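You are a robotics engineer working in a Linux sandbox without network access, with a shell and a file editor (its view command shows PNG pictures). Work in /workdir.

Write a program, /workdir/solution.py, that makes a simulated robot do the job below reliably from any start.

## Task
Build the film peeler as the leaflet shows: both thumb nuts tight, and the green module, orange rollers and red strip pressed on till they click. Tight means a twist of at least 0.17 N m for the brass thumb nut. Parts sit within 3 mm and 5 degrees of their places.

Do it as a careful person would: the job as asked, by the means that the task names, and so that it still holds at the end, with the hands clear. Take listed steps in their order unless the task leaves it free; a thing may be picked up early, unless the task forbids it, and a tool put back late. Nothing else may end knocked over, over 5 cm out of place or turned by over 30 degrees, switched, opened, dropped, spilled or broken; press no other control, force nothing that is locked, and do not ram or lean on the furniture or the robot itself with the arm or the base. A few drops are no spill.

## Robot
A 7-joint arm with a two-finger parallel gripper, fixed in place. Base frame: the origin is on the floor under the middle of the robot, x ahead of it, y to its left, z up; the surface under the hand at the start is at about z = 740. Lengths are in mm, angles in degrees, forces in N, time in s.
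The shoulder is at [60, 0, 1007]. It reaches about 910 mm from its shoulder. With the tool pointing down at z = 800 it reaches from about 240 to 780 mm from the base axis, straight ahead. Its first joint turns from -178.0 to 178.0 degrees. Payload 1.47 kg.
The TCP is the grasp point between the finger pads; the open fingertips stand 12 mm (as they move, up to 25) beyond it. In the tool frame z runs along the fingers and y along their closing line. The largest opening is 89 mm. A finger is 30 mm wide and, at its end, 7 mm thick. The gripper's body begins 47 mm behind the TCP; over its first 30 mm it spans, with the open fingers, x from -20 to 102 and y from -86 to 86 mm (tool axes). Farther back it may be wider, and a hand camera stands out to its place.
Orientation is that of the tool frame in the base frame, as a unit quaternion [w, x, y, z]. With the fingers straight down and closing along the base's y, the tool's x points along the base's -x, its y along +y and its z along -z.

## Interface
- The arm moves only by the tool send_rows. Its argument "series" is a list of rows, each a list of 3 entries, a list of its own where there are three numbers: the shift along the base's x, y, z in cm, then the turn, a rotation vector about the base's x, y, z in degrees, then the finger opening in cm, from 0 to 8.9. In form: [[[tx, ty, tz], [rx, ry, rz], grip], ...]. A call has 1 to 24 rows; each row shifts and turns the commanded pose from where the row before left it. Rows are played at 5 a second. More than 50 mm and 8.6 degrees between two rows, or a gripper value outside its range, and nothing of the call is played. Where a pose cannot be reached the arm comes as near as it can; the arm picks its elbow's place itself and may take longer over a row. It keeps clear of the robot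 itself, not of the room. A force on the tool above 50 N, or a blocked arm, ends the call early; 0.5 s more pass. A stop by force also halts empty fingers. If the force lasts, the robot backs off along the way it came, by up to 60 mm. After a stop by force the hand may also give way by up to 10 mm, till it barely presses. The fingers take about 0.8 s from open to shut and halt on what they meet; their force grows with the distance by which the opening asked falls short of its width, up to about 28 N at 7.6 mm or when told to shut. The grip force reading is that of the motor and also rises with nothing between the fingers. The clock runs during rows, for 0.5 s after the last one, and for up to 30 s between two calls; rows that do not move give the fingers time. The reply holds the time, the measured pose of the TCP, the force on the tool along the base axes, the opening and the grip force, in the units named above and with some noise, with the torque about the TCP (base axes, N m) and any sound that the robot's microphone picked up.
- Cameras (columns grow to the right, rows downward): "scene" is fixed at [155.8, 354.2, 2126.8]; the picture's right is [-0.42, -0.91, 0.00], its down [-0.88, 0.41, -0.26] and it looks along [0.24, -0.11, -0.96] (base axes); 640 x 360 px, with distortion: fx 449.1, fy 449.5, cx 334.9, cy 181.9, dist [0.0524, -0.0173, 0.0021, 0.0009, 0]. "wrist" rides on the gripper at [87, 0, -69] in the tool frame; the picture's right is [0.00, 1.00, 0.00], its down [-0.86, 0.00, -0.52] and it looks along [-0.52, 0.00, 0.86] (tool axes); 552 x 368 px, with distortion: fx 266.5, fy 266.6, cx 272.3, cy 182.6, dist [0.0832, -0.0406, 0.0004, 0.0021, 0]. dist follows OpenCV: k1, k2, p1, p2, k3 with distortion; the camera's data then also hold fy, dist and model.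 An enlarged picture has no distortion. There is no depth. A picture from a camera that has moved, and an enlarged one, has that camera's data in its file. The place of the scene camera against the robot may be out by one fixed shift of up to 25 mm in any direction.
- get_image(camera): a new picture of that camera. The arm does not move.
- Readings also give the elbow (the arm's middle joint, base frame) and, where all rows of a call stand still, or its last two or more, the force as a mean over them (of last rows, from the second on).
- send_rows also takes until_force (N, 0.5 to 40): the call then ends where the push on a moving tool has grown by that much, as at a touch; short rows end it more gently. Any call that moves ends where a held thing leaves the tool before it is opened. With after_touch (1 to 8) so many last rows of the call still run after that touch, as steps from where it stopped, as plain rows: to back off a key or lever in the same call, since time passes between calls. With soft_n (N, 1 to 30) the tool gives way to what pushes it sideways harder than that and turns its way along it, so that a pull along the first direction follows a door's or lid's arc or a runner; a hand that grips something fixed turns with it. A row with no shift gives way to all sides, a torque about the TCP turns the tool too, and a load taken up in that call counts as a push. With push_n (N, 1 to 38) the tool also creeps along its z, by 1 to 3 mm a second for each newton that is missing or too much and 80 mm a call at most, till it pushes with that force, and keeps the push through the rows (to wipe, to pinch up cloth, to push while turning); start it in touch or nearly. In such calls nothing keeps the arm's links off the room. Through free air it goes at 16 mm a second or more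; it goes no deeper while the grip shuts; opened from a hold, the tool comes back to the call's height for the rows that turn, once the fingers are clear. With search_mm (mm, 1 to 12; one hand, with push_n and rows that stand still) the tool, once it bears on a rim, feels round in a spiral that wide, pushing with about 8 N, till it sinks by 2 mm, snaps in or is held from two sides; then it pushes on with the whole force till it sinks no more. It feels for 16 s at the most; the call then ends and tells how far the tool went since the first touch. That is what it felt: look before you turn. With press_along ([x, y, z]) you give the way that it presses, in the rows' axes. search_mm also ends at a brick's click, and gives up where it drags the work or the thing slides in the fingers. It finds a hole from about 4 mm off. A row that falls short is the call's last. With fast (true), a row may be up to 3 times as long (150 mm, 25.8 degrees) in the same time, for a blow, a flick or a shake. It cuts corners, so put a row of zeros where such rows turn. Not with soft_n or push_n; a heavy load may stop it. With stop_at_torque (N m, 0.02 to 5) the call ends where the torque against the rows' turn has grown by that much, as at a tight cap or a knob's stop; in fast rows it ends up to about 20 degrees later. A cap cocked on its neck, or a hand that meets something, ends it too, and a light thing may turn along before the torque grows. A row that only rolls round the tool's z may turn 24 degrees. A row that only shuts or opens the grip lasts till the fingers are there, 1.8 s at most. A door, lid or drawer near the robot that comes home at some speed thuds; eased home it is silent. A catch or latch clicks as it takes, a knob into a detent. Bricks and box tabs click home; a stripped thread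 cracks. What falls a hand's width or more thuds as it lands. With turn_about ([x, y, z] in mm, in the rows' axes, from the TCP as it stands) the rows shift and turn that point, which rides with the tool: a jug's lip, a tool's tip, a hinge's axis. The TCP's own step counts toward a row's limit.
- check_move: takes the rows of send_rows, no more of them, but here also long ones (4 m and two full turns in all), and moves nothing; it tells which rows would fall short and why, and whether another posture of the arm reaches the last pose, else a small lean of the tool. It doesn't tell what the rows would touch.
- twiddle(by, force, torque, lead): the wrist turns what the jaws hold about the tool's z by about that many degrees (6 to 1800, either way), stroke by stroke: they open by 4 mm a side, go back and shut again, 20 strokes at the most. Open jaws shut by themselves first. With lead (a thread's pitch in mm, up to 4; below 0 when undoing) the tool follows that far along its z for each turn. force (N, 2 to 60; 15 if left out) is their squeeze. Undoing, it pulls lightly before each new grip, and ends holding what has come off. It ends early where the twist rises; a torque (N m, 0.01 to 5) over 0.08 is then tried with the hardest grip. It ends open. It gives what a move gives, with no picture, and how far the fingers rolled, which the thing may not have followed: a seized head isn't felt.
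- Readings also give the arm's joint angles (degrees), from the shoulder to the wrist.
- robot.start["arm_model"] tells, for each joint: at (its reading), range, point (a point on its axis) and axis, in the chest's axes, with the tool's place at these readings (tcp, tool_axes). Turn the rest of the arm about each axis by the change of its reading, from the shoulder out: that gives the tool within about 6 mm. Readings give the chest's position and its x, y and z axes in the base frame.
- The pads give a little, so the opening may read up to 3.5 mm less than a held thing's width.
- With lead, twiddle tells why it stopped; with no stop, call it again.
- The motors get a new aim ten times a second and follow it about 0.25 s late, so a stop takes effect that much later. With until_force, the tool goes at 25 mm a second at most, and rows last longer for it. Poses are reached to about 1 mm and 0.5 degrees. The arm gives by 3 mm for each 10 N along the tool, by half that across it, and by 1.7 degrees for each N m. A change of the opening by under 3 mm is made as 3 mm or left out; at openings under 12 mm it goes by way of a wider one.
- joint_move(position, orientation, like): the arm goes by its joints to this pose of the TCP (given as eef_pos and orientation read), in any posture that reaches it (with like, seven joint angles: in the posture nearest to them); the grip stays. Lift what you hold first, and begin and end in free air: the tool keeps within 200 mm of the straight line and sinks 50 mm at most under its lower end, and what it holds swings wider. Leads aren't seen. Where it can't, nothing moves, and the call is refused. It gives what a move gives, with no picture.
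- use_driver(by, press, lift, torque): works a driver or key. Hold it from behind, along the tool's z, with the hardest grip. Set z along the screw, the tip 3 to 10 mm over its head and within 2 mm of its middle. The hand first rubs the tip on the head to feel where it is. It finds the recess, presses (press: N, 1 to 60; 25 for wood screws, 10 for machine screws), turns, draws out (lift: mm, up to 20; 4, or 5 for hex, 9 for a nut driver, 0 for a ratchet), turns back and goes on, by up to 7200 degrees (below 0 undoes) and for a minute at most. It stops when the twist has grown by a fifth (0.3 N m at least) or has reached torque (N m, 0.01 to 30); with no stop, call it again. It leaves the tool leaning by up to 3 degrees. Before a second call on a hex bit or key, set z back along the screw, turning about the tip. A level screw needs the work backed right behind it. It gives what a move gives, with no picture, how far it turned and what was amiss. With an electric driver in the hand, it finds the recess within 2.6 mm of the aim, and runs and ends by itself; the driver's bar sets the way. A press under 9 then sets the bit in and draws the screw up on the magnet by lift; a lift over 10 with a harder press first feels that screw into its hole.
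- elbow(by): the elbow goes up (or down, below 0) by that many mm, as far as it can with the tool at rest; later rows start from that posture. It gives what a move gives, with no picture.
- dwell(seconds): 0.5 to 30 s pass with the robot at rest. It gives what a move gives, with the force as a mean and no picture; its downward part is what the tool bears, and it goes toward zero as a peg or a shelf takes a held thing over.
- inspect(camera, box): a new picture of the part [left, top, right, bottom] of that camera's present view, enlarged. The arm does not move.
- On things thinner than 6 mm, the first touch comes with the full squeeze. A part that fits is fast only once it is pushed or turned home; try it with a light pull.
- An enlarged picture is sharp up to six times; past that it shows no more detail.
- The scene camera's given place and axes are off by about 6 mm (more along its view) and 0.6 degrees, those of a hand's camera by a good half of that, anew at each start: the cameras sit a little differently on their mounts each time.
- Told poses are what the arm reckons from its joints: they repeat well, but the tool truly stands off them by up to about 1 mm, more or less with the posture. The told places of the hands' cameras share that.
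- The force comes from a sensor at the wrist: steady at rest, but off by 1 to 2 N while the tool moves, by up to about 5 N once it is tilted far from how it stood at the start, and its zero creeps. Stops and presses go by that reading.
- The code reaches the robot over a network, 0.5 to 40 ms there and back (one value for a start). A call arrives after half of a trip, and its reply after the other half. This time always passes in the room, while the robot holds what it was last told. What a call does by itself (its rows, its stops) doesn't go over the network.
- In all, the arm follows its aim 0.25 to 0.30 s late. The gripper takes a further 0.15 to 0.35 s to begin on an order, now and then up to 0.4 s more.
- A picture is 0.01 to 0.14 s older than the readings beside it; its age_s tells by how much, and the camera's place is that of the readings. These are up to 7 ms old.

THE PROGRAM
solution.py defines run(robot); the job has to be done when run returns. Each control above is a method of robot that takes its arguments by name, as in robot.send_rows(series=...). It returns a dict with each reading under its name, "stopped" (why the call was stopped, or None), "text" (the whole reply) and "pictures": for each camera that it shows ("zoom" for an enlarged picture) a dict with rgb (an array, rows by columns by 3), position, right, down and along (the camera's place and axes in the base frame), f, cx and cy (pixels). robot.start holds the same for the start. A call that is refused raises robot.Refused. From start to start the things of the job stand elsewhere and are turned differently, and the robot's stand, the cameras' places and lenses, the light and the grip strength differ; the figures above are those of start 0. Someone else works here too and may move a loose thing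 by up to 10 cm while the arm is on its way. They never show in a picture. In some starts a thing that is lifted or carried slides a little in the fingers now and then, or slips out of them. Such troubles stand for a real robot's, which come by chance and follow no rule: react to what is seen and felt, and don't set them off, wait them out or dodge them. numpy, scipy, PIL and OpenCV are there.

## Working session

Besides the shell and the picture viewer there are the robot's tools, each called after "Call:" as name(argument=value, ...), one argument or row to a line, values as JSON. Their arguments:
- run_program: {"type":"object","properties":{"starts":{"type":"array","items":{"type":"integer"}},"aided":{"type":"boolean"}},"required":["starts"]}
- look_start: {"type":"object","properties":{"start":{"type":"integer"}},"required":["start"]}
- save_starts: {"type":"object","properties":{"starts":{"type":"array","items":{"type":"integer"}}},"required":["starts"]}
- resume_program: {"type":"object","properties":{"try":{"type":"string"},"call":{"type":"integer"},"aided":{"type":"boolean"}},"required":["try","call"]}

Start 0 reads:
time_s: 0.0
eef_pos: [453.4, 54.2, 1006.3]
orientation: [0.0, 0.0, 1.0, 0.0]
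force: [0.0, 0.0, 0.0]
ft_torque: [0.0, 0.0, 0.0]
finger_gap: 88.8
grip_force: 0.0
joint angles: [87.2, -42.2, -61.5, 123.7, -36.7, 81.7, -140.4]
elbow: [97.9, -179.9, 1240.9]
chest position: [-0.2, 0.1, 1006.7]
chest axes: [[1.0, 0.0004, 0.0], [-0.0004, 1.0, 0.0], [0.0, 0.0, 1.0]]
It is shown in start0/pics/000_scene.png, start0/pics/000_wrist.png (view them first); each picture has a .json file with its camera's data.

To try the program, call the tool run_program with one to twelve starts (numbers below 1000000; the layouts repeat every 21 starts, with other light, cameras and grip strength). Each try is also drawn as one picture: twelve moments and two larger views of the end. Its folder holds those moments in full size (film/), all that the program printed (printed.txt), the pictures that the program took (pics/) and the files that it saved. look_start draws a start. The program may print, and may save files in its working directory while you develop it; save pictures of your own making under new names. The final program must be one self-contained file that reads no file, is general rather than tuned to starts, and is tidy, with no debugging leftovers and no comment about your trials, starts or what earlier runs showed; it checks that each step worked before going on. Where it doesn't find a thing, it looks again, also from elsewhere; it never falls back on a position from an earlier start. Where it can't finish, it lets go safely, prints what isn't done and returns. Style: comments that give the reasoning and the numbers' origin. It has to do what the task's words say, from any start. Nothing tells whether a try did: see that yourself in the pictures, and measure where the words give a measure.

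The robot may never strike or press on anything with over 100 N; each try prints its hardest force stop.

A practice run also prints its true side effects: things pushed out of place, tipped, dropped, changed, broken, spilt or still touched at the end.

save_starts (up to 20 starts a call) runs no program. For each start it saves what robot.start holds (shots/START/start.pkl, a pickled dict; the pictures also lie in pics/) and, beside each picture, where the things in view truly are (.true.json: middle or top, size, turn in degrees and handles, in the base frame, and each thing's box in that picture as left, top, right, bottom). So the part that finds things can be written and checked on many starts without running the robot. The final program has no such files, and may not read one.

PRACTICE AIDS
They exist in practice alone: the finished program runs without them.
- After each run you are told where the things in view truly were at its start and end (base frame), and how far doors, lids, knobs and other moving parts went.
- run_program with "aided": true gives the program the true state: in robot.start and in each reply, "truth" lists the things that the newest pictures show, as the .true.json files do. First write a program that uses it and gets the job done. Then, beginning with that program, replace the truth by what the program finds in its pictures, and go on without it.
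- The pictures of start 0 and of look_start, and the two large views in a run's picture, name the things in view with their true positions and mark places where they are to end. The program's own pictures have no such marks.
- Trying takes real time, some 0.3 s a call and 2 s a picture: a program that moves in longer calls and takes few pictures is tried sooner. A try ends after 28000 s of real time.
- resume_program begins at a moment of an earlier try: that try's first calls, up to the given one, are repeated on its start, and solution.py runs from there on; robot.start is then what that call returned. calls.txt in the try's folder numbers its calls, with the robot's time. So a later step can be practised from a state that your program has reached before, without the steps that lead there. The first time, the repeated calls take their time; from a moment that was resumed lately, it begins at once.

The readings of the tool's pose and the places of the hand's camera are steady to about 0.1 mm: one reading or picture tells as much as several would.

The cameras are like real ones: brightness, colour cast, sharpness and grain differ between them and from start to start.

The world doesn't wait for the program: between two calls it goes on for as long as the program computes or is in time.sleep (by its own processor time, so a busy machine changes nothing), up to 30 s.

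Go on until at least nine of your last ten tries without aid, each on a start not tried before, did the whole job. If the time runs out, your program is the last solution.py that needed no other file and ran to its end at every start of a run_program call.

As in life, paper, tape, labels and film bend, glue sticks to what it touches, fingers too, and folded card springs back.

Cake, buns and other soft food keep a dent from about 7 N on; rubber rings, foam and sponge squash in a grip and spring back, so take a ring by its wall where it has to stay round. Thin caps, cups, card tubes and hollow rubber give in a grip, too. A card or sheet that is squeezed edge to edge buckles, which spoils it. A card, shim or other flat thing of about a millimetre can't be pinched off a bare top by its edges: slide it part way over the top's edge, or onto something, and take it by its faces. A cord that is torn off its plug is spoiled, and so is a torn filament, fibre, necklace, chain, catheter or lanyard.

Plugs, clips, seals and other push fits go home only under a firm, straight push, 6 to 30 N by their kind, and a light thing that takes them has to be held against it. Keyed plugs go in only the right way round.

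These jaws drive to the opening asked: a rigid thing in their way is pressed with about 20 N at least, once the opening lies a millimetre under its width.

```bash
cd /workdir && ls -laR . | head -50 && cat start0/pics/*.json; nproc; free -g; python3 -c "import cv2, scipy, numpy; print(cv2.__version__, scipy.__version__, numpy.__version__)"; pip list 2>/dev/null
```

```text
.:
total 16
drwxr-xr-x  4 agent agent 4096 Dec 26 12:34 .
drwxr-xr-x 22 root  root  4096 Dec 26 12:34 ..
drwxr-xr-x  2 agent agent 4096 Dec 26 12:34 pics
drwxr-xr-x  3 agent agent 4096 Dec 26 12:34 start0

./pics:
total 8
drwxr-xr-x 2 agent agent 4096 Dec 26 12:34 .
drwxr-xr-x 4 agent agent 4096 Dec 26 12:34 ..

./start0:
total 12
drwxr-xr-x 3 agent agent 4096 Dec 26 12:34 .
drwxr-xr-x 4 agent agent 4096 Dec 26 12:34 ..
drwxr-xr-x 2 agent agent 4096 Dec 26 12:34 pics

./start0/pics:
total 628
drwxr-xr-x 2 agent agent   4096 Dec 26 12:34 .
drwxr-xr-x 3 agent agent   4096 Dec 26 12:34 ..
-rw-r--r-- 1 agent agent    273 Jan  1  1970 000_scene.json
-rw-r--r-- 1 agent agent 345024 Jan  1  1970 000_scene.png
-rw-r--r-- 1 agent agent    272 Jan  1  1970 000_wrist.json
-rw-r--r-- 1 agent agent 276570 Jan  1  1970 000_wrist.png
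{"position": [155.8, 354.2, 2126.8], "right": [-0.4211, -0.907, 0.0], "down": [-0.8751, 0.4062, -0.263], "along": [0.2386, -0.1108, -0.9648], "f": 449.1, "cx": 334.9, "cy": 181.9, "fy": 449.5, "dist": [0.0524, -0.0173, 0.0021, 0.0009, 0], "model": "radial", "age_s": 0.018}{"position": [367.0, 54.8, 1074.1], "right": [0.0003, 1.0, -0.0001], "down": [0.8561, -0.0002, 0.5168], "along": [0.5168, -0.0003, -0.8561], "f": 266.5, "cx": 272.3, "cy": 182.6, "fy": 266.6, "dist": [0.0832, -0.0406, 0.0004, 0.0021, 0], "model": "radial", "age_s": 0.022}2
               total        used        free      shared  buff/cache   available
Mem:               3           0           3           0           0           3
Swap:              0           0           0
4.12.0 1.16.1 2.3.5
```

View /workdir/start0/pics/000_scene.png

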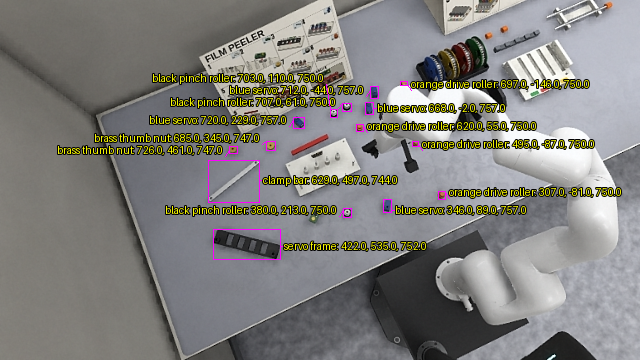

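View /workdir/start0/pics/000_wrist.png

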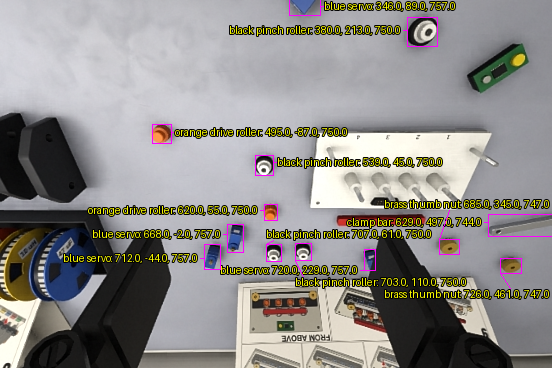

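Call:
save_starts(
  starts=[0,1,2,3,4,5,6,7,8,9,10,11,12,13,14,15,16,17,18,19],
)

```text
shots/0: start.pkl, pics/000_scene.true.json, pics/000_wrist.true.json
shots/1: start.pkl, pics/000_scene.true.json, pics/000_wrist.true.json
shots/2: start.pkl, pics/000_scene.true.json, pics/000_wrist.true.json
shots/3: start.pkl, pics/000_scene.true.json, pics/000_wrist.true.json
shots/4: start.pkl, pics/000_scene.true.json, pics/000_wrist.true.json
shots/5: start.pkl, pics/000_scene.true.json, pics/000_wrist.true.json
shots/6: start.pkl, pics/000_scene.true.json, pics/000_wrist.true.json
shots/7: start.pkl, pics/000_scene.true.json, pics/000_wrist.true.json
shots/8: start.pkl, pics/000_scene.true.json, pics/000_wrist.true.json
shots/9: start.pkl, pics/000_scene.true.json, pics/000_wrist.true.json
shots/10: start.pkl, pics/000_scene.true.json, pics/000_wrist.true.json
shots/11: start.pkl, pics/000_scene.true.json, pics/000_wrist.true.json
shots/12: start.pkl, pics/000_scene.true.json, pics/000_wrist.true.json
shots/13: start.pkl, pics/000_scene.true.json, pics/000_wrist.true.json
shots/14: start.pkl, pics/000_scene.true.json, pics/000_wrist.true.json
shots/15: start.pkl, pics/000_scene.true.json, pics/000_wrist.true.json
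shots/16: start.pkl, pics/000_scene.true.json, pics/000_wrist.true.json
shots/17: start.pkl, pics/000_scene.true.json, pics/000_wrist.true.json
shots/18: start.pkl, pics/000_scene.true.json, pics/000_wrist.true.json
shots/19: start.pkl, pics/000_scene.true.json, pics/000_wrist.true.json
```

Call:
look_start(
  start=1,
)

```text
time_s: 0.0
eef_pos: [443.4, 129.5, 1019.9]
orientation: [-0.001, -0.002, 1.0, -0.002]
force: [0.0, 0.0, 0.0]
ft_torque: [0.0, 0.0, 0.0]
finger_gap: 88.8
grip_force: 0.1
joint angles: [93.6, -34.4, -59.9, 121.0, -29.9, 79.7, -135.5]
elbow: [114.0, -140.9, 1263.9]
chest position: [0.2, 0.2, 1007.0]
chest axes: [[1.0, 0.0004, 0.0], [-0.0004, 1.0, 0.0], [0.0, 0.0, 1.0]]
pictures: runs/002_start1/pics/000_scene.png, runs/002_start1/pics/000_wrist.png
```

```bash
cd /workdir && ls -R shots/0 runs; cat shots/0/pics/000_scene.true.json | python3 -m json.tool | head -150; python3 -c "
import pickle
d=pickle.load(open('shots/0/start.pkl','rb'))
for k,v in d.items():
    if k!='pictures': print(k, v)
for k,v in d['pictures'].items():
    print(k, {a:(b if a!='rgb' else b.shape) for a,b in v.items()})
"
```

```text
runs:
002_start1

runs/002_start1:
pics

runs/002_start1/pics:
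000_scene.json
000_scene.png
000_wrist.json
000_wrist.png

shots/0:
pics
start.pkl

shots/0/pics:
000_scene.json
000_scene.png
000_scene.true.json
000_wrist.json
000_wrist.png
000_wrist.true.json
{
    "time_s": 0.0,
    "things": [
        {
            "name": "servo frame",
            "centre": [
                422.0,
                535.0,
                752.0
            ],
            "size": [
                202.0,
                44.0,
                24.0
            ],
            "yaw": -129.0,
            "tilt": 0,
            "foot_top_z": [
                740.0,
                764.0
            ],
            "box": [
                213,
                229,
                280,
                259
            ]
        },
        {
            "name": "clamp bar",
            "centre": [
                629.0,
                497.0,
                744.0
            ],
            "size": [
                198.0,
                14.0,
                8.0
            ],
            "yaw": -74.0,
            "tilt": 0,
            "foot_top_z": [
                740.0,
                748.0
            ],
            "box": [
                208,
                160,
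                259,
                202
            ]
        },
        {
            "name": "blue servo",
            "centre": [
                720.0,
                229.0,
                757.0
            ],
            "size": [
                18.0,
                32.0,
                34.0
            ],
            "yaw": -69.0,
            "tilt": 0,
            "foot_top_z": [
                740.0,
                774.0
            ],
            "box": [
                293,
                117,
                304,
                128
            ]
        },
        {
            "name": "black pinch roller",
            "centre": [
                707.0,
                61.0,
                750.0
            ],
            "size": [
                26.0,
                26.0,
                21.0
            ],
            "yaw": 150.0,
            "tilt": 0,
            "foot_top_z": [
                740.0,
                761.0
            ],
            "box": [
                342,
                103,
                351,
                111
            ]
        },
        {
            "name": "blue servo",
            "centre": [
                712.0,
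                -44.0,
                757.0
            ],
            "size": [
                18.0,
                32.0,
                34.0
            ],
            "yaw": 73.0,
            "tilt": 0,
            "foot_top_z": [
                740.0,
                774.0
            ],
            "box": [
                370,
                86,
                378,
                98
            ]
        },
        {
            "name": "black pinch roller",
            "centre": [
                539.0,
                45.0,
                750.0
            ],
            "size": [
                26.0,
                26.0,
                21.0
            ],
            "yaw": -130.0,
            "tilt": 0,
            "foot_top_z": [
                740.0,
                761.0
            ]
        },
        {
            "name": "blue servo",
            "centre": [
stopped None
text time_s: 0.0
eef_pos: [453.4, 54.2, 1006.3]
orientation: [0.0, 0.0, 1.0, 0.0]
force: [0.0, 0.0, 0.0]
ft_torque: [0.0, 0.0, 0.0]
finger_gap: 88.8
grip_force: 0.0
joint angles: [87.2, -42.2, -61.5, 123.7, -36.7, 81.7, -140.4]
elbow: [97.9, -179.9, 1240.9]
chest position: [-0.2, 0.1, 1006.7]
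chest axes: [[1.0, 0.0004, 0.0], [-0.0004, 1.0, 0.0], [0.0, 0.0, 1.0]]
time_s 0.0
eef_pos [453.4, 54.2, 1006.3]
orientation [0.0, 0.0, 1.0, 0.0]
force [0.0, 0.0, 0.0]
ft_torque [0.0, 0.0, 0.0]
finger_gap 88.8
grip_force 0.0
joint angles [87.2, -42.2, -61.5, 123.7, -36.7, 81.7, -140.4]
elbow [97.9, -179.9, 1240.9]
chest position [-0.2, 0.1, 1006.7]
chest axes [[1.0, 0.0004, 0.0], [-0.0004, 1.0, 0.0], [0.0, 0.0, 1.0]]
arm_model {'at': [87.23, -42.2, -61.51, 123.7, -36.66, 81.67, -140.4], 'range': [[-175.0, 175.0], [-116.0, 118.0], [-175.0, 175.0], [-3.0, 181.0], [-175.0, 175.0], [-95.0, 178.0], [-175.0, 175.0]], 'point': [[60.0, 0.0, 0.0], [60.0, 0.0, 0.0], [50.5, -196.6, 217.0], [97.5, -180.3, 233.9], [395.0, 5.8, 245.9], [395.0, 5.8, 245.9], [453.7, 54.2, 149.0]], 'axis': [[0.0, 0.0, 1.0], [-0.9988, 0.0484, 0.0], [-0.0325, -0.671, 0.7408], [-0.445, 0.6734, 0.5904], [0.7626, 0.6306, -0.1445], [-0.6373, 0.7706, -0.0005], [0.0006, -0.0002, -1.0]], 'slides': [False, False, False, False, False, False, False], 'tcp': [453.7, 54.1, -0.8], 'tool_axes': [[-1.0, 0.0002, -0.0006], [0.0002, 1.0, -0.0002], [0.0006, -0.0002, -1.0]]}
scene {'position': array([ 155.8,  354.2, 2126.8]), 'right': array([-0.4211, -0.907 ,  0.    ]), 'down': array([-0.8751,  0.4062, -0.263 ]), 'along': array([ 0.2386, -0.1108, -0.9648]), 'f': 449.1, 'cx': 334.9, 'cy': 181.9, 'fy': 449.5, 'dist': array([ 0.0524, -0.0173,  0.0021,  0.0009,  0.    ]), 'model': 'radial', 'age_s': 0.018, 'rgb': (360, 640, 3)}
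wrist {'position': array([ 367. ,   54.8, 1074.1]), 'right': array([ 3.e-04,  1.e+00, -1.e-04]), 'down': array([ 8.561e-01, -2.000e-04,  5.168e-01]), 'along': array([ 5.168e-01, -3.000e-04, -8.561e-01]), 'f': 266.5, 'cx': 272.3, 'cy': 182.6, 'fy': 266.6, 'dist': array([ 0.0832, -0.0406,  0.0004,  0.0021,  0.    ]), 'model': 'radial', 'age_s': 0.022, 'rgb': (368, 552, 3)}
```

View /workdir/runs/002_start1/pics/000_scene.png

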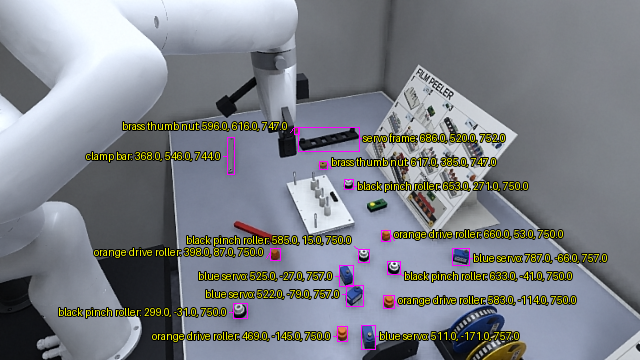

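View /workdir/runs/002_start1/pics/000_wrist.png

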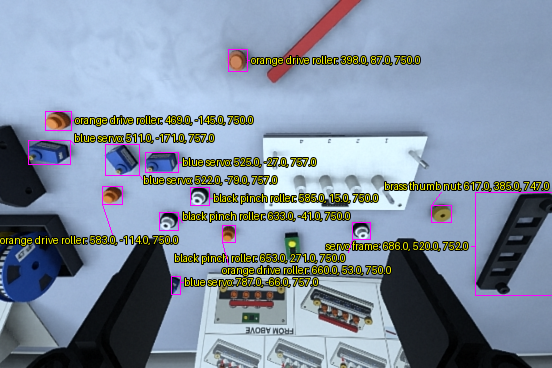

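```bash
cd /workdir && python3 -c "
import json
for s in [0,1,2]:
  for c in ['scene','wrist']:
    d=json.load(open(f'shots/{s}/pics/000_{c}.true.json'))
    print(s,c,[k for k in d])
    for t in d['things']: print('  ',t)
" | cut -c1-260 | head -70
python3 -c "
import cv2,numpy as np
for c in ['scene','wrist']:
  for k in range(2):
    ims=[cv2.imread(f'shots/{s}/pics/000_{c}.png') for s in range(k*10,k*10+10)]
    for i,im in enumerate(ims): cv2.putText(im,str(k*10+i),(5,25),0,0.8,(0,0,255),2)
    ims+= [np.zeros_like(ims[0])]*2
    cv2.imwrite(f'pics/sheet_{c}{k}.png',np.vstack([np.hstack(ims[r*3:r*3+3]) for r in range(4)]))
"
```

```text
0 scene ['time_s', 'things']
   {'name': 'servo frame', 'centre': [422.0, 535.0, 752.0], 'size': [202.0, 44.0, 24.0], 'yaw': -129.0, 'tilt': 0, 'foot_top_z': [740.0, 764.0], 'box': [213, 229, 280, 259]}
   {'name': 'clamp bar', 'centre': [629.0, 497.0, 744.0], 'size': [198.0, 14.0, 8.0], 'yaw': -74.0, 'tilt': 0, 'foot_top_z': [740.0, 748.0], 'box': [208, 160, 259, 202]}
   {'name': 'blue servo', 'centre': [720.0, 229.0, 757.0], 'size': [18.0, 32.0, 34.0], 'yaw': -69.0, 'tilt': 0, 'foot_top_z': [740.0, 774.0], 'box': [293, 117, 304, 128]}
   {'name': 'black pinch roller', 'centre': [707.0, 61.0, 750.0], 'size': [26.0, 26.0, 21.0], 'yaw': 150.0, 'tilt': 0, 'foot_top_z': [740.0, 761.0], 'box': [342, 103, 351, 111]}
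   {'name': 'blue servo', 'centre': [712.0, -44.0, 757.0], 'size': [18.0, 32.0, 34.0], 'yaw': 73.0, 'tilt': 0, 'foot_top_z': [740.0, 774.0], 'box': [370, 86, 378, 98]}
   {'name': 'black pinch roller', 'centre': [539.0, 45.0, 750.0], 'size': [26.0, 26.0, 21.0], 'yaw': -130.0, 'tilt': 0, 'foot_top_z': [740.0, 761.0]}
   {'name': 'blue servo', 'centre': [346.0, 89.0, 757.0], 'size': [18.0, 32.0, 34.0], 'yaw': 51.0, 'tilt': 0, 'foot_top_z': [740.0, 774.0], 'box': [383, 199, 391, 212]}
   {'name': 'black pinch roller', 'centre': [380.0, 213.0, 750.0], 'size': [26.0, 26.0, 21.0], 'yaw': 133.0, 'tilt': 0, 'foot_top_z': [740.0, 761.0], 'box': [343, 208, 351, 217]}
   {'name': 'blue servo', 'centre': [668.0, -2.0, 757.0], 'size': [18.0, 32.0, 34.0], 'yaw': -103.0, 'tilt': 0, 'foot_top_z': [740.0, 774.0], 'box': [365, 102, 373, 114]}
   {'name': 'black pinch roller', 'centre': [703.0, 110.0, 750.0], 'size': [26.0, 26.0, 21.0], 'yaw': -103.0, 'tilt': 0, 'foot_top_z': [740.0, 761.0], 'box': [330, 109, 337, 117]}
   {'name': 'brass thumb nut', 'centre': [685.0, 345.0, 747.0], 'size': [25.0, 25.0, 14.0], 'yaw': 33.0, 'tilt': 0, 'foot_top_z': [740.0, 754.0], 'box': [266, 141, 275, 150]}
   {'name': 'brass thumb nut', 'centre': [726.0, 461.0, 747.0], 'size': [25.0, 25.0, 14.0], 'yaw': 7.0, 'tilt': 0, 'foot_top_z': [740.0, 754.0], 'box': [229, 146, 237, 153]}
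   {'name': 'orange drive roller', 'centre': [697.0, -146.0, 750.0], 'size': [21.0, 21.0, 21.0], 'yaw': -162.0, 'tilt': 0, 'foot_top_z': [740.0, 761.0], 'box': [400, 81, 407, 85]}
   {'name': 'orange drive roller', 'centre': [620.0, 55.0, 750.0], 'size': [21.0, 21.0, 21.0], 'yaw': -133.0, 'tilt': 0, 'foot_top_z': [740.0, 761.0], 'box': [356, 124, 363, 131]}
   {'name': 'orange drive roller', 'centre': [495.0, -87.0, 750.0], 'size': [21.0, 21.0, 21.0], 'yaw': 37.0, 'tilt': 0, 'foot_top_z': [740.0, 761.0], 'box': [412, 141, 418, 146]}
   {'name': 'orange drive roller', 'centre': [307.0, -81.0, 750.0], 'size': [21.0, 21.0, 21.0], 'yaw': -50.0, 'tilt': 0, 'foot_top_z': [740.0, 761.0], 'box': [438, 191, 445, 199]}
0 wrist ['time_s', 'things']
   {'name': 'servo frame', 'centre': [422.0, 535.0, 752.0], 'size': [202.0, 44.0, 24.0], 'yaw': -129.0, 'tilt': 0, 'foot_top_z': [740.0, 764.0]}
   {'name': 'clamp bar', 'centre': [629.0, 497.0, 744.0], 'size': [198.0, 14.0, 8.0], 'yaw': -74.0, 'tilt': 0, 'foot_top_z': [740.0, 748.0], 'box': [488, 214, 557, 236]}
   {'name': 'blue servo', 'centre': [720.0, 229.0, 757.0], 'size': [18.0, 32.0, 34.0], 'yaw': -69.0, 'tilt': 0, 'foot_top_z': [740.0, 774.0], 'box': [364, 249, 375, 270]}
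   {'name': 'black pinch roller', 'centre': [707.0, 61.0, 750.0], 'size': [26.0, 26.0, 21.0], 'yaw': 150.0, 'tilt': 0, 'foot_top_z': [740.0, 761.0], 'box': [266, 244, 281, 261]}
   {'name': 'blue servo', 'centre': [712.0, -44.0, 757.0], 'size': [18.0, 32.0, 34.0], 'yaw': 73.0, 'tilt': 0, 'foot_top_z': [740.0, 774.0], 'box': [204, 244, 220, 269]}
   {'name': 'black pinch roller', 'centre': [539.0, 45.0, 750.0], 'size': [26.0, 26.0, 21.0], 'yaw': -130.0, 'tilt': 0, 'foot_top_z': [740.0, 761.0], 'box': [255, 155, 273, 175]}
   {'name': 'blue servo', 'centre': [346.0, 89.0, 757.0], 'size': [18.0, 32.0, 34.0], 'yaw': 51.0, 'tilt': 0, 'foot_top_z': [740.0, 774.0], 'box': [289, -6, 320, 15]}
   {'name': 'black pinch roller', 'centre': [380.0, 213.0, 750.0], 'size': [26.0, 26.0, 21.0], 'yaw': 133.0, 'tilt': 0, 'foot_top_z': [740.0, 761.0], 'box': [407, 17, 437, 46]}
   {'name': 'blue servo', 'centre': [668.0, -2.0, 757.0], 'size': [18.0, 32.0, 34.0], 'yaw': -103.0, 'tilt': 0, 'foot_top_z': [740.0, 774.0], 'box': [227, 224, 243, 252]}
   {'name': 'black pinch roller', 'centre': [703.0, 110.0, 750.0], 'size': [26.0, 26.0, 21.0], 'yaw': -103.0, 'tilt': 0, 'foot_top_z': [740.0, 761.0], 'box': [295, 243, 311, 260]}
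   {'name': 'brass thumb nut', 'centre': [685.0, 345.0, 747.0], 'size': [25.0, 25.0, 14.0], 'yaw': 33.0, 'tilt': 0, 'foot_top_z': [740.0, 754.0], 'box': [439, 239, 459, 254]}
   {'name': 'brass thumb nut', 'centre': [726.0, 461.0, 747.0], 'size': [25.0, 25.0, 14.0], 'yaw': 7.0, 'tilt': 0, 'foot_top_z': [740.0, 754.0], 'box': [500, 258, 521, 273]}
   {'name': 'orange drive roller', 'centre': [697.0, -146.0, 750.0], 'size': [21.0, 21.0, 21.0], 'yaw': -162.0, 'tilt': 0, 'foot_top_z': [740.0, 761.0]}
   {'name': 'orange drive roller', 'centre': [620.0, 55.0, 750.0], 'size': [21.0, 21.0, 21.0], 'yaw': -133.0, 'tilt': 0, 'foot_top_z': [740.0, 761.0], 'box': [264, 204, 277, 220]}
   {'name': 'orange drive roller', 'centre': [495.0, -87.0, 750.0], 'size': [21.0, 21.0, 21.0], 'yaw': 37.0, 'tilt': 0, 'foot_top_z': [740.0, 761.0], 'box': [152, 124, 171, 143]}
   {'name': 'orange drive roller', 'centre': [307.0, -81.0, 750.0], 'size': [21.0, 21.0, 21.0], 'yaw': -50.0, 'tilt': 0, 'foot_top_z': [740.0, 761.0]}
1 scene ['time_s', 'things']
   {'name': 'servo frame', 'centre': [686.0, 520.0, 752.0], 'size': [202.0, 44.0, 24.0], 'yaw': -177.0, 'tilt': 0, 'foot_top_z': [740.0, 764.0], 'box': [298, 127, 359, 151]}
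   {'name': 'clamp bar', 'centre': [368.0, 546.0, 744.0], 'size': [198.0, 14.0, 8.0], 'yaw': -100.0, 'tilt': 0, 'foot_top_z': [740.0, 748.0], 'box': [227, 137, 234, 174]}
   {'name': 'blue servo', 'centre': [787.0, -66.0, 757.0], 'size': [18.0, 32.0, 34.0], 'yaw': -128.0, 'tilt': 0, 'foot_top_z': [740.0, 774.0], 'box': [452, 248, 469, 265]}
   {'name': 'black pinch roller', 'centre': [653.0, 271.0, 750.0], 'size': [26.0, 26.0, 21.0], 'yaw': 74.0, 'tilt': 0, 'foot_top_z': [740.0, 761.0], 'box': [344, 179, 353, 189]}
   {'name': 'blue servo', 'centre': [525.0, -27.0, 757.0], 'size': [18.0, 32.0, 34.0], 'yaw': -178.0, 'tilt': 0, 'foot_top_z': [740.0, 774.0], 'box': [339, 265, 353, 286]}
   {'name': 'black pinch roller', 'centre': [585.0, 15.0, 750.0], 'size': [26.0, 26.0, 21.0], 'yaw': -32.0, 'tilt': 0, 'foot_top_z': [740.0, 761.0], 'box': [358, 249, 369, 262]}
   {'name': 'blue servo', 'centre': [511.0, -171.0, 757.0], 'size': [18.0, 32.0, 34.0], 'yaw': 168.0, 'tilt': 0, 'foot_top_z': [740.0, 774.0], 'box': [361, 325, 375, 349]}
   {'name': 'black pinch roller', 'centre': [633.0, -41.0, 750.0], 'size': [26.0, 26.0, 21.0], 'yaw': 58.0, 'tilt': 0, 'foot_top_z': [740.0, 761.0], 'box': [387, 261, 400, 274]}
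   {'name': 'blue servo', 'centre': [522.0, -79.0, 757.0], 'size': [18.0, 32.0, 34.0], 'yaw': -69.0, 'tilt': 0, 'foot_top_z': [740.0, 774.0], 'box': [346, 285, 363, 306]}
   {'name': 'black pinch roller', 'centre': [299.0, -31.0, 750.0], 'size': [26.0, 26.0, 21.0], 'yaw': 60.0, 'tilt': 0, 'foot_top_z': [740.0, 761.0], 'box': [233, 303, 247, 318]}
   {'name': 'brass thumb nut', 'centre': [617.0, 385.0, 747.0], 'size': [25.0, 25.0, 14.0], 'yaw': 27.0, 'tilt': 0, 'foot_top_z': [740.0, 754.0], 'box': [319, 161, 327, 169]}
   {'name': 'brass thumb nut', 'centre': [596.0, 616.0, 747.0], 'size': [25.0, 25.0, 14.0], 'yaw': 59.0, 'tilt': 0, 'foot_top_z': [740.0, 754.0], 'box': [294, 127, 299, 134]}
   {'name': 'orange drive roller', 'centre': [583.0, -114.0, 750.0], 'size': [21.0, 21.0, 21.0], 'yaw': -94.0, 'tilt': 0, 'foot_top_z': [740.0, 761.0], 'box': [383, 295, 394, 308]}
   {'name': 'orange drive roller', 'centre': [398.0, 87.0, 750.0], 'size': [21.0, 21.0, 21.0], 'yaw': -70.0, 'tilt': 0, 'foot_top_z': [740.0, 761.0], 'box': [270, 248, 280, 260]}
   {'name': 'orange drive roller', 'centre': [469.0, -145.0, 750.0], 'size': [21.0, 21.0, 21.0], 'yaw': 73.0, 'tilt': 0, 'foot_top_z': [740.0, 761.0], 'box': [337, 326, 347, 341]}
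   {'name': 'orange drive roller', 'centre': [660.0, 53.0, 750.0], 'size': [21.0, 21.0, 21.0], 'yaw': 31.0, 'tilt': 0, 'foot_top_z': [740.0, 761.0], 'box': [381, 230, 390, 241]}
1 wrist ['time_s', 'things']
   {'name': 'servo frame', 'centre': [686.0, 520.0, 752.0], 'size': [202.0, 44.0, 24.0], 'yaw': -177.0, 'tilt': 0, 'foot_top_z': [740.0, 764.0], 'box': [475, 192, 557, 295]}
   {'name': 'clamp bar', 'centre': [368.0, 546.0, 744.0], 'size': [198.0, 14.0, 8.0], 'yaw': -100.0, 'tilt': 0, 'foot_top_z': [740.0, 748.0]}
   {'name': 'blue servo', 'centre': [787.0, -66.0, 757.0], 'size': [18.0, 32.0, 34.0], 'yaw': -128.0, 'tilt': 0, 'foot_top_z': [740.0, 774.0], 'box': [171, 276, 180, 294]}
   {'name': 'black pinch roller', 'centre': [653.0, 271.0, 750.0], 'size': [26.0, 26.0, 21.0], 'yaw': 74.0, 'tilt': 0, 'foot_top_z': [740.0, 761.0], 'box': [352, 222, 370, 239]}
   {'name': 'blue servo', 'centre': [525.0, -27.0, 757.0], 'size': [18.0, 32.0, 34.0], 'yaw': -178.0, 'tilt': 0, 'foot_top_z': [740.0, 774.0], 'box': [145, 152, 178, 172]}
   {'name': 'black pinch roller', 'centre': [585.0, 15.0, 750.0], 'size': [26.0, 26.0, 21.0], 'yaw': -32.0, 'tilt': 0, 'foot_top_z': [740.0, 761.0], 'box': [190, 187, 209, 205]}
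   {'name': 'blue servo', 'centre': [511.0, -171.0, 757.0], 'size': [18.0, 32.0, 34.0], 'yaw': 168.0, 'tilt': 0, 'foot_top_z': [740.0, 774.0], 'box': [28, 140, 70, 164]}
   {'name': 'black pinch roller', 'centre': [633.0, -41.0, 750.0], 'size': [26.0, 26.0, 21.0], 'yaw': 58.0, 'tilt': 0, 'foot_top_z': [740.0, 761.0], 'box': [159, 212, 178, 230]}
   {'name': 'blue servo', 'centre': [522.0, -79.0, 757.0], 'size': [18.0, 32.0, 34.0], 'yaw': -69.0, 'tilt': 0, 'foot_top_z': [740.0, 774.0], 'box': [105, 144, 139, 175]}
   {'name': 'black pinch roller', 'centre': [299.0, -31.0, 750.0], 'size': [26.0, 26.0, 21.0], 'yaw': 60.0, 'tilt': 0, 'foot_top_z': [740.0, 761.0]}
   {'name': 'brass thumb nut', 'centre': [617.0, 385.0, 747.0], 'size': [25.0, 25.0, 14.0], 'yaw': 27.0, 'tilt': 0, 'foot_top_z': [740.0, 754.0], 'box': [431, 205, 451, 222]}
   {'name': 'brass thumb nut', 'centre': [596.0, 616.0, 747.0], 'size': [25.0, 25.0, 14.0], 'yaw': 59.0, 'tilt': 0, 'foot_top_z': [740.0, 754.0]}
   {'name': 'orange drive roller', 'centre': [583.0, -114.0, 750.0], 'size': [21.0, 21.0, 21.0], 'yaw': -94.0, 'tilt': 0, 'foot_top_z': [740.0, 761.0], 'box': [102, 186, 122, 204]}
   {'name': 'orange drive roller', 'centre': [398.0, 87.0, 750.0], 'size': [21.0, 21.0, 21.0], 'yaw': -70.0, 'tilt': 0, 'foot_top_z': [740.0, 761.0], 'box': [228, 49, 247, 71]}
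   {'name': 'orange drive roller', 'centre': [469.0, -145.0, 750.0], 'size': [21.0, 21.0, 21.0], 'yaw': 73.0, 'tilt': 0, 'foot_top_z': [740.0, 761.0], 'box': [45, 111, 71, 130]}
   {'name': 'orange drive roller', 'centre': [660.0, 53.0, 750.0], 'size': [21.0, 21.0, 21.0], 'yaw': 31.0, 'tilt': 0, 'foot_top_z': [740.0, 761.0], 'box': [222, 225, 235, 242]}
2 scene ['time_s', 'things']
   {'name': 'servo frame', 'centre': [339.0, 451.0, 752.0], 'size': [202.0, 44.0, 24.0], 'yaw': -19.0, 'tilt': 0, 'foot_top_z': [740.0, 764.0], 'box': [307, 246, 352, 329]}
```

View /workdir/pics/sheet_scene0.png

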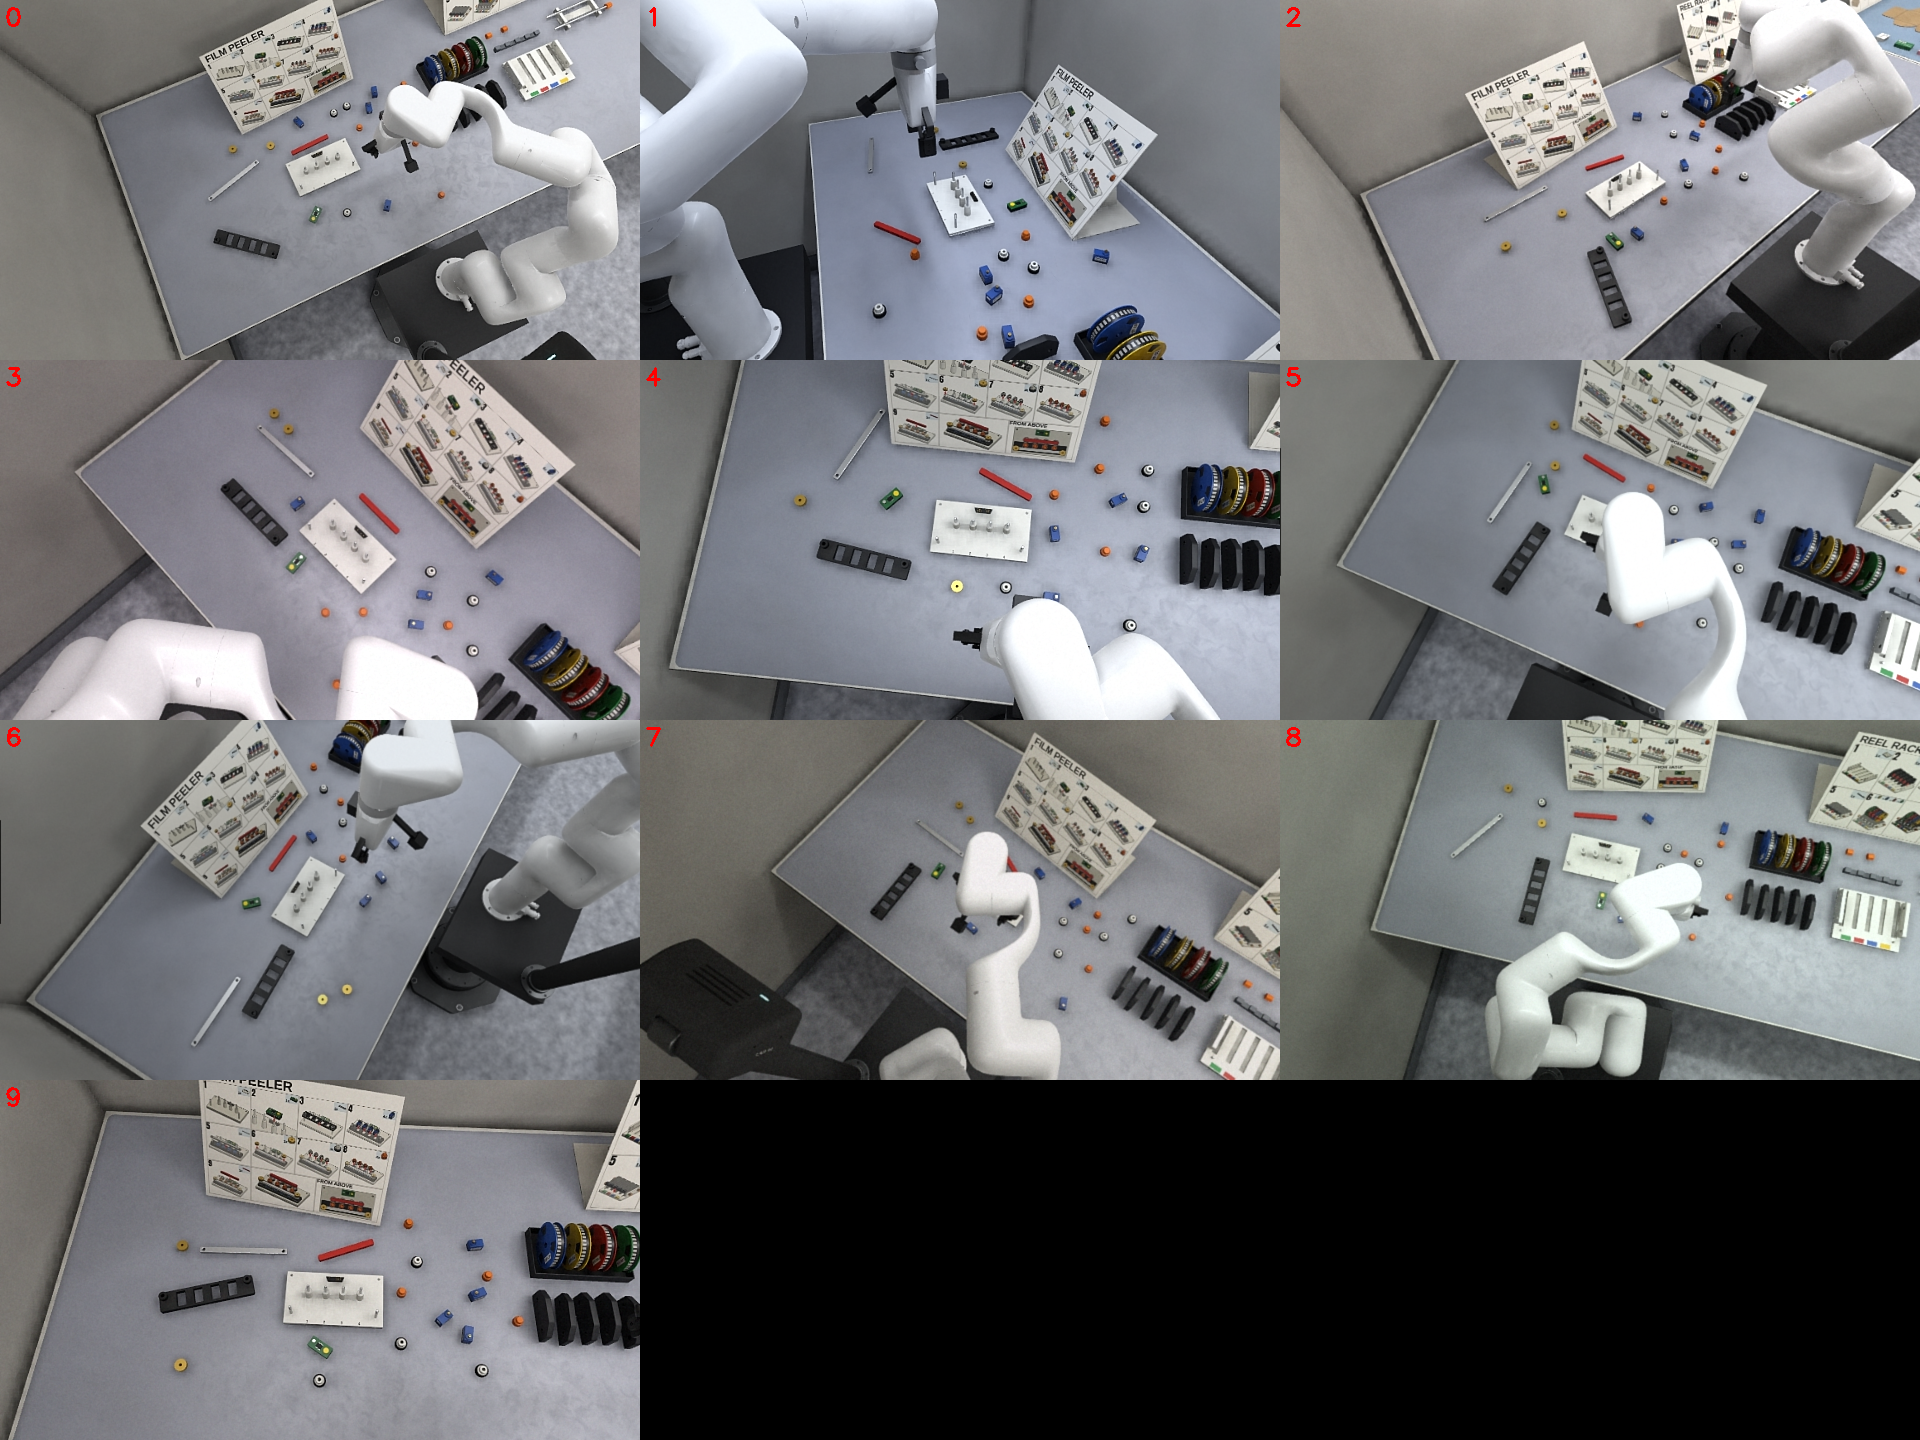

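```bash
cd /workdir && mkdir -p dev && cat > dev/lib0.py <<'EOF'
import numpy as np, cv2
from scipy.spatial.transform import Rotation as Rot
DOWN = np.diag([-1.,1.,-1.])
def Rz(a): return Rot.from_euler('z',a,degrees=True).as_matrix()
def Ry(a): return Rot.from_euler('y',a,degrees=True).as_matrix()
class Arm:
    def __init__(s, robot):
        s.r=robot; s.last=robot.start
        s.p=np.array(s.last['eef_pos'],float); s.R=s.ori(); s.g=8.9
    def ori(s):
        w,x,y,z=s.last['orientation']; return Rot.from_quat([x,y,z,w]).as_matrix()
    def go(s,p,R=None,g=None,step=45,**kw):
        p=np.array(p,float); R=s.R if R is None else R
        if g is not None: s.g=g/10
        rv=Rot.from_matrix(R@s.R.T).as_rotvec(degrees=True)
        n=int(max(1,np.ceil(np.linalg.norm(p-s.p)/step),np.ceil(np.linalg.norm(rv)/8)))
        rows=[[list((p-s.p)/n/10),list(rv/n),s.g]]*n
        for i in range(0,n,24):
            s.last=s.r.send_rows(series=rows[i:i+24],**kw)
        s.p=p; s.R=R
        return s.last
EOF
cat dev/lib0.py > solution.py; cat >> solution.py <<'EOF'
def run(robot):
    a=Arm(robot)
    r=a.go([560,250,1030],Ry(-25)@DOWN)
    print(r['text'], r.keys(), r['pictures'].keys())
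    r=robot.get_image(camera='wrist'); print(r['text'])
    a.go([600,270,1050],Ry(-12)@DOWN)
    robot.get_image(camera='wrist')
    for b in [[140,100,410,280]]:
        r=robot.inspect(camera='wrist',box=b); print(r['text']); print({k:v if k!='rgb' else v.shape for k,v in r['pictures']['zoom'].items()})
    a.go([480,200,860],Ry(0)@DOWN)
    robot.get_image(camera='wrist')
    a.go([600,200,900],Ry(31)@DOWN)
    robot.get_image(camera='wrist')
    robot.get_image(camera='scene')
EOF
```

```text
(no output)
```

Call:
run_program(
  starts=[0],
  aided=true,
)

```text
start 0: the program ran to its end; ended at 6 s after 10 calls; force stops 0; side effects: none; picture: runs/003_start0/film.png
truly, at the start (base frame, mm): servo frame middle [422.0, 535.0, 752.0], turned -129.0 degrees; clamp bar middle [629.0, 497.0, 744.0], turned -74.0 degrees; blue servo middle [720.0, 229.0, 757.0], turned -69.0 degrees; black pinch roller middle [707.0, 61.0, 750.0], turned 150.0 degrees; blue servo middle [712.0, -44.0, 757.0], turned 73.0 degrees; black pinch roller middle [539.0, 45.0, 750.0], turned -130.0 degrees; blue servo middle [346.0, 89.0, 757.0], turned 51.0 degrees; black pinch roller middle [380.0, 213.0, 750.0], turned 133.0 degrees; blue servo middle [668.0, -2.0, 757.0], turned -103.0 degrees; black pinch roller middle [703.0, 110.0, 750.0], turned -103.0 degrees; brass thumb nut middle [685.0, 345.0, 747.0], turned 33.0 degrees; brass thumb nut middle [726.0, 461.0, 747.0], turned 7.0 degrees; orange drive roller middle [697.0, -146.0, 750.0], turned -162.0 degrees; orange drive roller middle [620.0, 55.0, 750.0], turned -133.0 degrees; orange drive roller middle [495.0, -87.0, 750.0], turned 37.0 degrees; orange drive roller middle [307.0, -81.0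, 750.0], turned -50.0 degrees
truly, at the end (base frame, mm): servo frame middle [422.0, 535.0, 752.0], turned -129.0 degrees; clamp bar middle [629.0, 497.0, 744.0], turned -74.0 degrees; blue servo middle [720.0, 229.0, 757.0], turned -69.0 degrees; black pinch roller middle [707.0, 61.0, 750.0], turned 150.0 degrees; blue servo middle [712.0, -44.0, 757.0], turned 73.0 degrees; black pinch roller middle [539.0, 45.0, 750.0], turned -130.0 degrees; blue servo middle [346.0, 89.0, 757.0], turned 51.0 degrees; black pinch roller middle [380.0, 213.0, 750.0], turned 133.0 degrees; blue servo middle [668.0, -2.0, 757.0], turned -103.0 degrees; black pinch roller middle [703.0, 110.0, 750.0], turned -103.0 degrees; brass thumb nut middle [685.0, 345.0, 747.0], turned 33.0 degrees; brass thumb nut middle [726.0, 461.0, 747.0], turned 7.0 degrees; orange drive roller middle [697.0, -146.0, 750.0], turned -162.0 degrees; orange drive roller middle [620.0, 55.0, 750.0], turned -133.0 degrees; red keeper strip middle [636.0, 227.0, 745.0], turned -88.0 degrees; green driver module middle [416.0, 305.0, 749.0], turned 131.0 degrees
time_s: 2.0
eef_pos: [559.9, 250.8, 1029.7]
orientation: [0.218, 0.0, 0.976, 0.0]
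force: [0.2, 0.7, -0.3]
ft_torque: [-0.07, 0.02, -0.05]
finger_gap: 88.8
grip_force: 0.0
joint angles: [125.5, -13.7, -89.4, 112.8, -36.2, 50.8, -127.1]
elbow: [143.0, -24.9, 1292.0]
joints allow a turn about the tool's z of: [360.0, -60.0]
chest position: [-0.2, 0.2, 1006.7]
chest axes: [[1.0, 0.0, 0.0], [0.0, 1.0, 0.0], [0.0, 0.0, 1.0]] dict_keys(['stopped', 'text', 'time_s', 'eef_pos', 'orientation', 'force', 'ft_torque', 'finger_gap', 'grip_force', 'joint angles', 'elbow', "joints allow a turn about the tool's z of", 'chest position', 'chest axes', 'truth', 'pictures']) dict_keys([])
taken
2.08 times; it has an f, cx and cy of its own
{'position': array([ 500.8,  270.7, 1097.2]), 'right': array([8.0e-04, 1.0e+00, 2.3e-03]), 'down': array([ 0.7299, -0.0022,  0.6836]), 'along': array([ 0.6836,  0.0011, -0.7299]), 'f': 554.8, 'cx': 271.3, 'cy': 171.1, 'age_s': 0.029, 'rgb': (372, 552, 3)}
```

```bash
cd /workdir && ls -R runs/003_start0; cat runs/003_start0/calls.txt
```

```text
runs/003_start0:
calls.txt
film
film.png
pics
printed.txt
solution.py

runs/003_start0/film:
00_0s.png
01_0s.png
02_6s.png
03_6s.png
04_6s.png
05_6s.png
06_6s.png
07_6s.png
08_6s.png
09_6s.png
10_6s.png
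11_6s.png

runs/003_start0/pics:
000_scene.json
000_scene.png
000_wrist.json
000_wrist.png
002_wrist.json
002_wrist.png
004_wrist.json
004_wrist.png
005_zoom.json
005_zoom.png
007_wrist.json
007_wrist.png
010_wrist.json
010_wrist.png
011_scene.json
011_scene.png
1 2.0 s send_rows
2 2.0 s get_image
3 2.9 s send_rows
4 2.9 s get_image
5 3.0 s inspect
6 4.7 s send_rows
7 4.7 s get_image
8 6.4 s send_rows
9 6.4 s get_image
10 6.4 s get_image
```

```bash
cd /workdir && cat > dev/sheet.py <<'EOF'
import sys,cv2,numpy as np,os
out=sys.argv[1]; cols=int(sys.argv[2]); sc=float(sys.argv[3]); fs=sys.argv[4:]
ims=[]
for f in fs:
    im=cv2.imread(f); im=cv2.resize(im,None,fx=sc,fy=sc,interpolation=cv2.INTER_CUBIC if sc>1 else cv2.INTER_AREA)
    cv2.putText(im,os.path.basename(f)[:-4],(3,14),0,0.5,(0,0,255),1); ims.append(im)
H=max(i.shape[0] for i in ims); W=max(i.shape[1] for i in ims)
rows=(len(ims)+cols-1)//cols
S=np.zeros((rows*H,cols*W,3),np.uint8)
for k,im in enumerate(ims): S[k//cols*H:k//cols*H+im.shape[0],k%cols*W:k%cols*W+im.shape[1]]=im
cv2.imwrite(out,S)
EOF
cd runs/003_start0/pics; python3 /workdir/dev/sheet.py /workdir/pics/s.png 2 1.5 002_wrist.png 004_wrist.png 005_zoom.png 007_wrist.png 010_wrist.png 011_scene.png
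```

```text
(no output)
```

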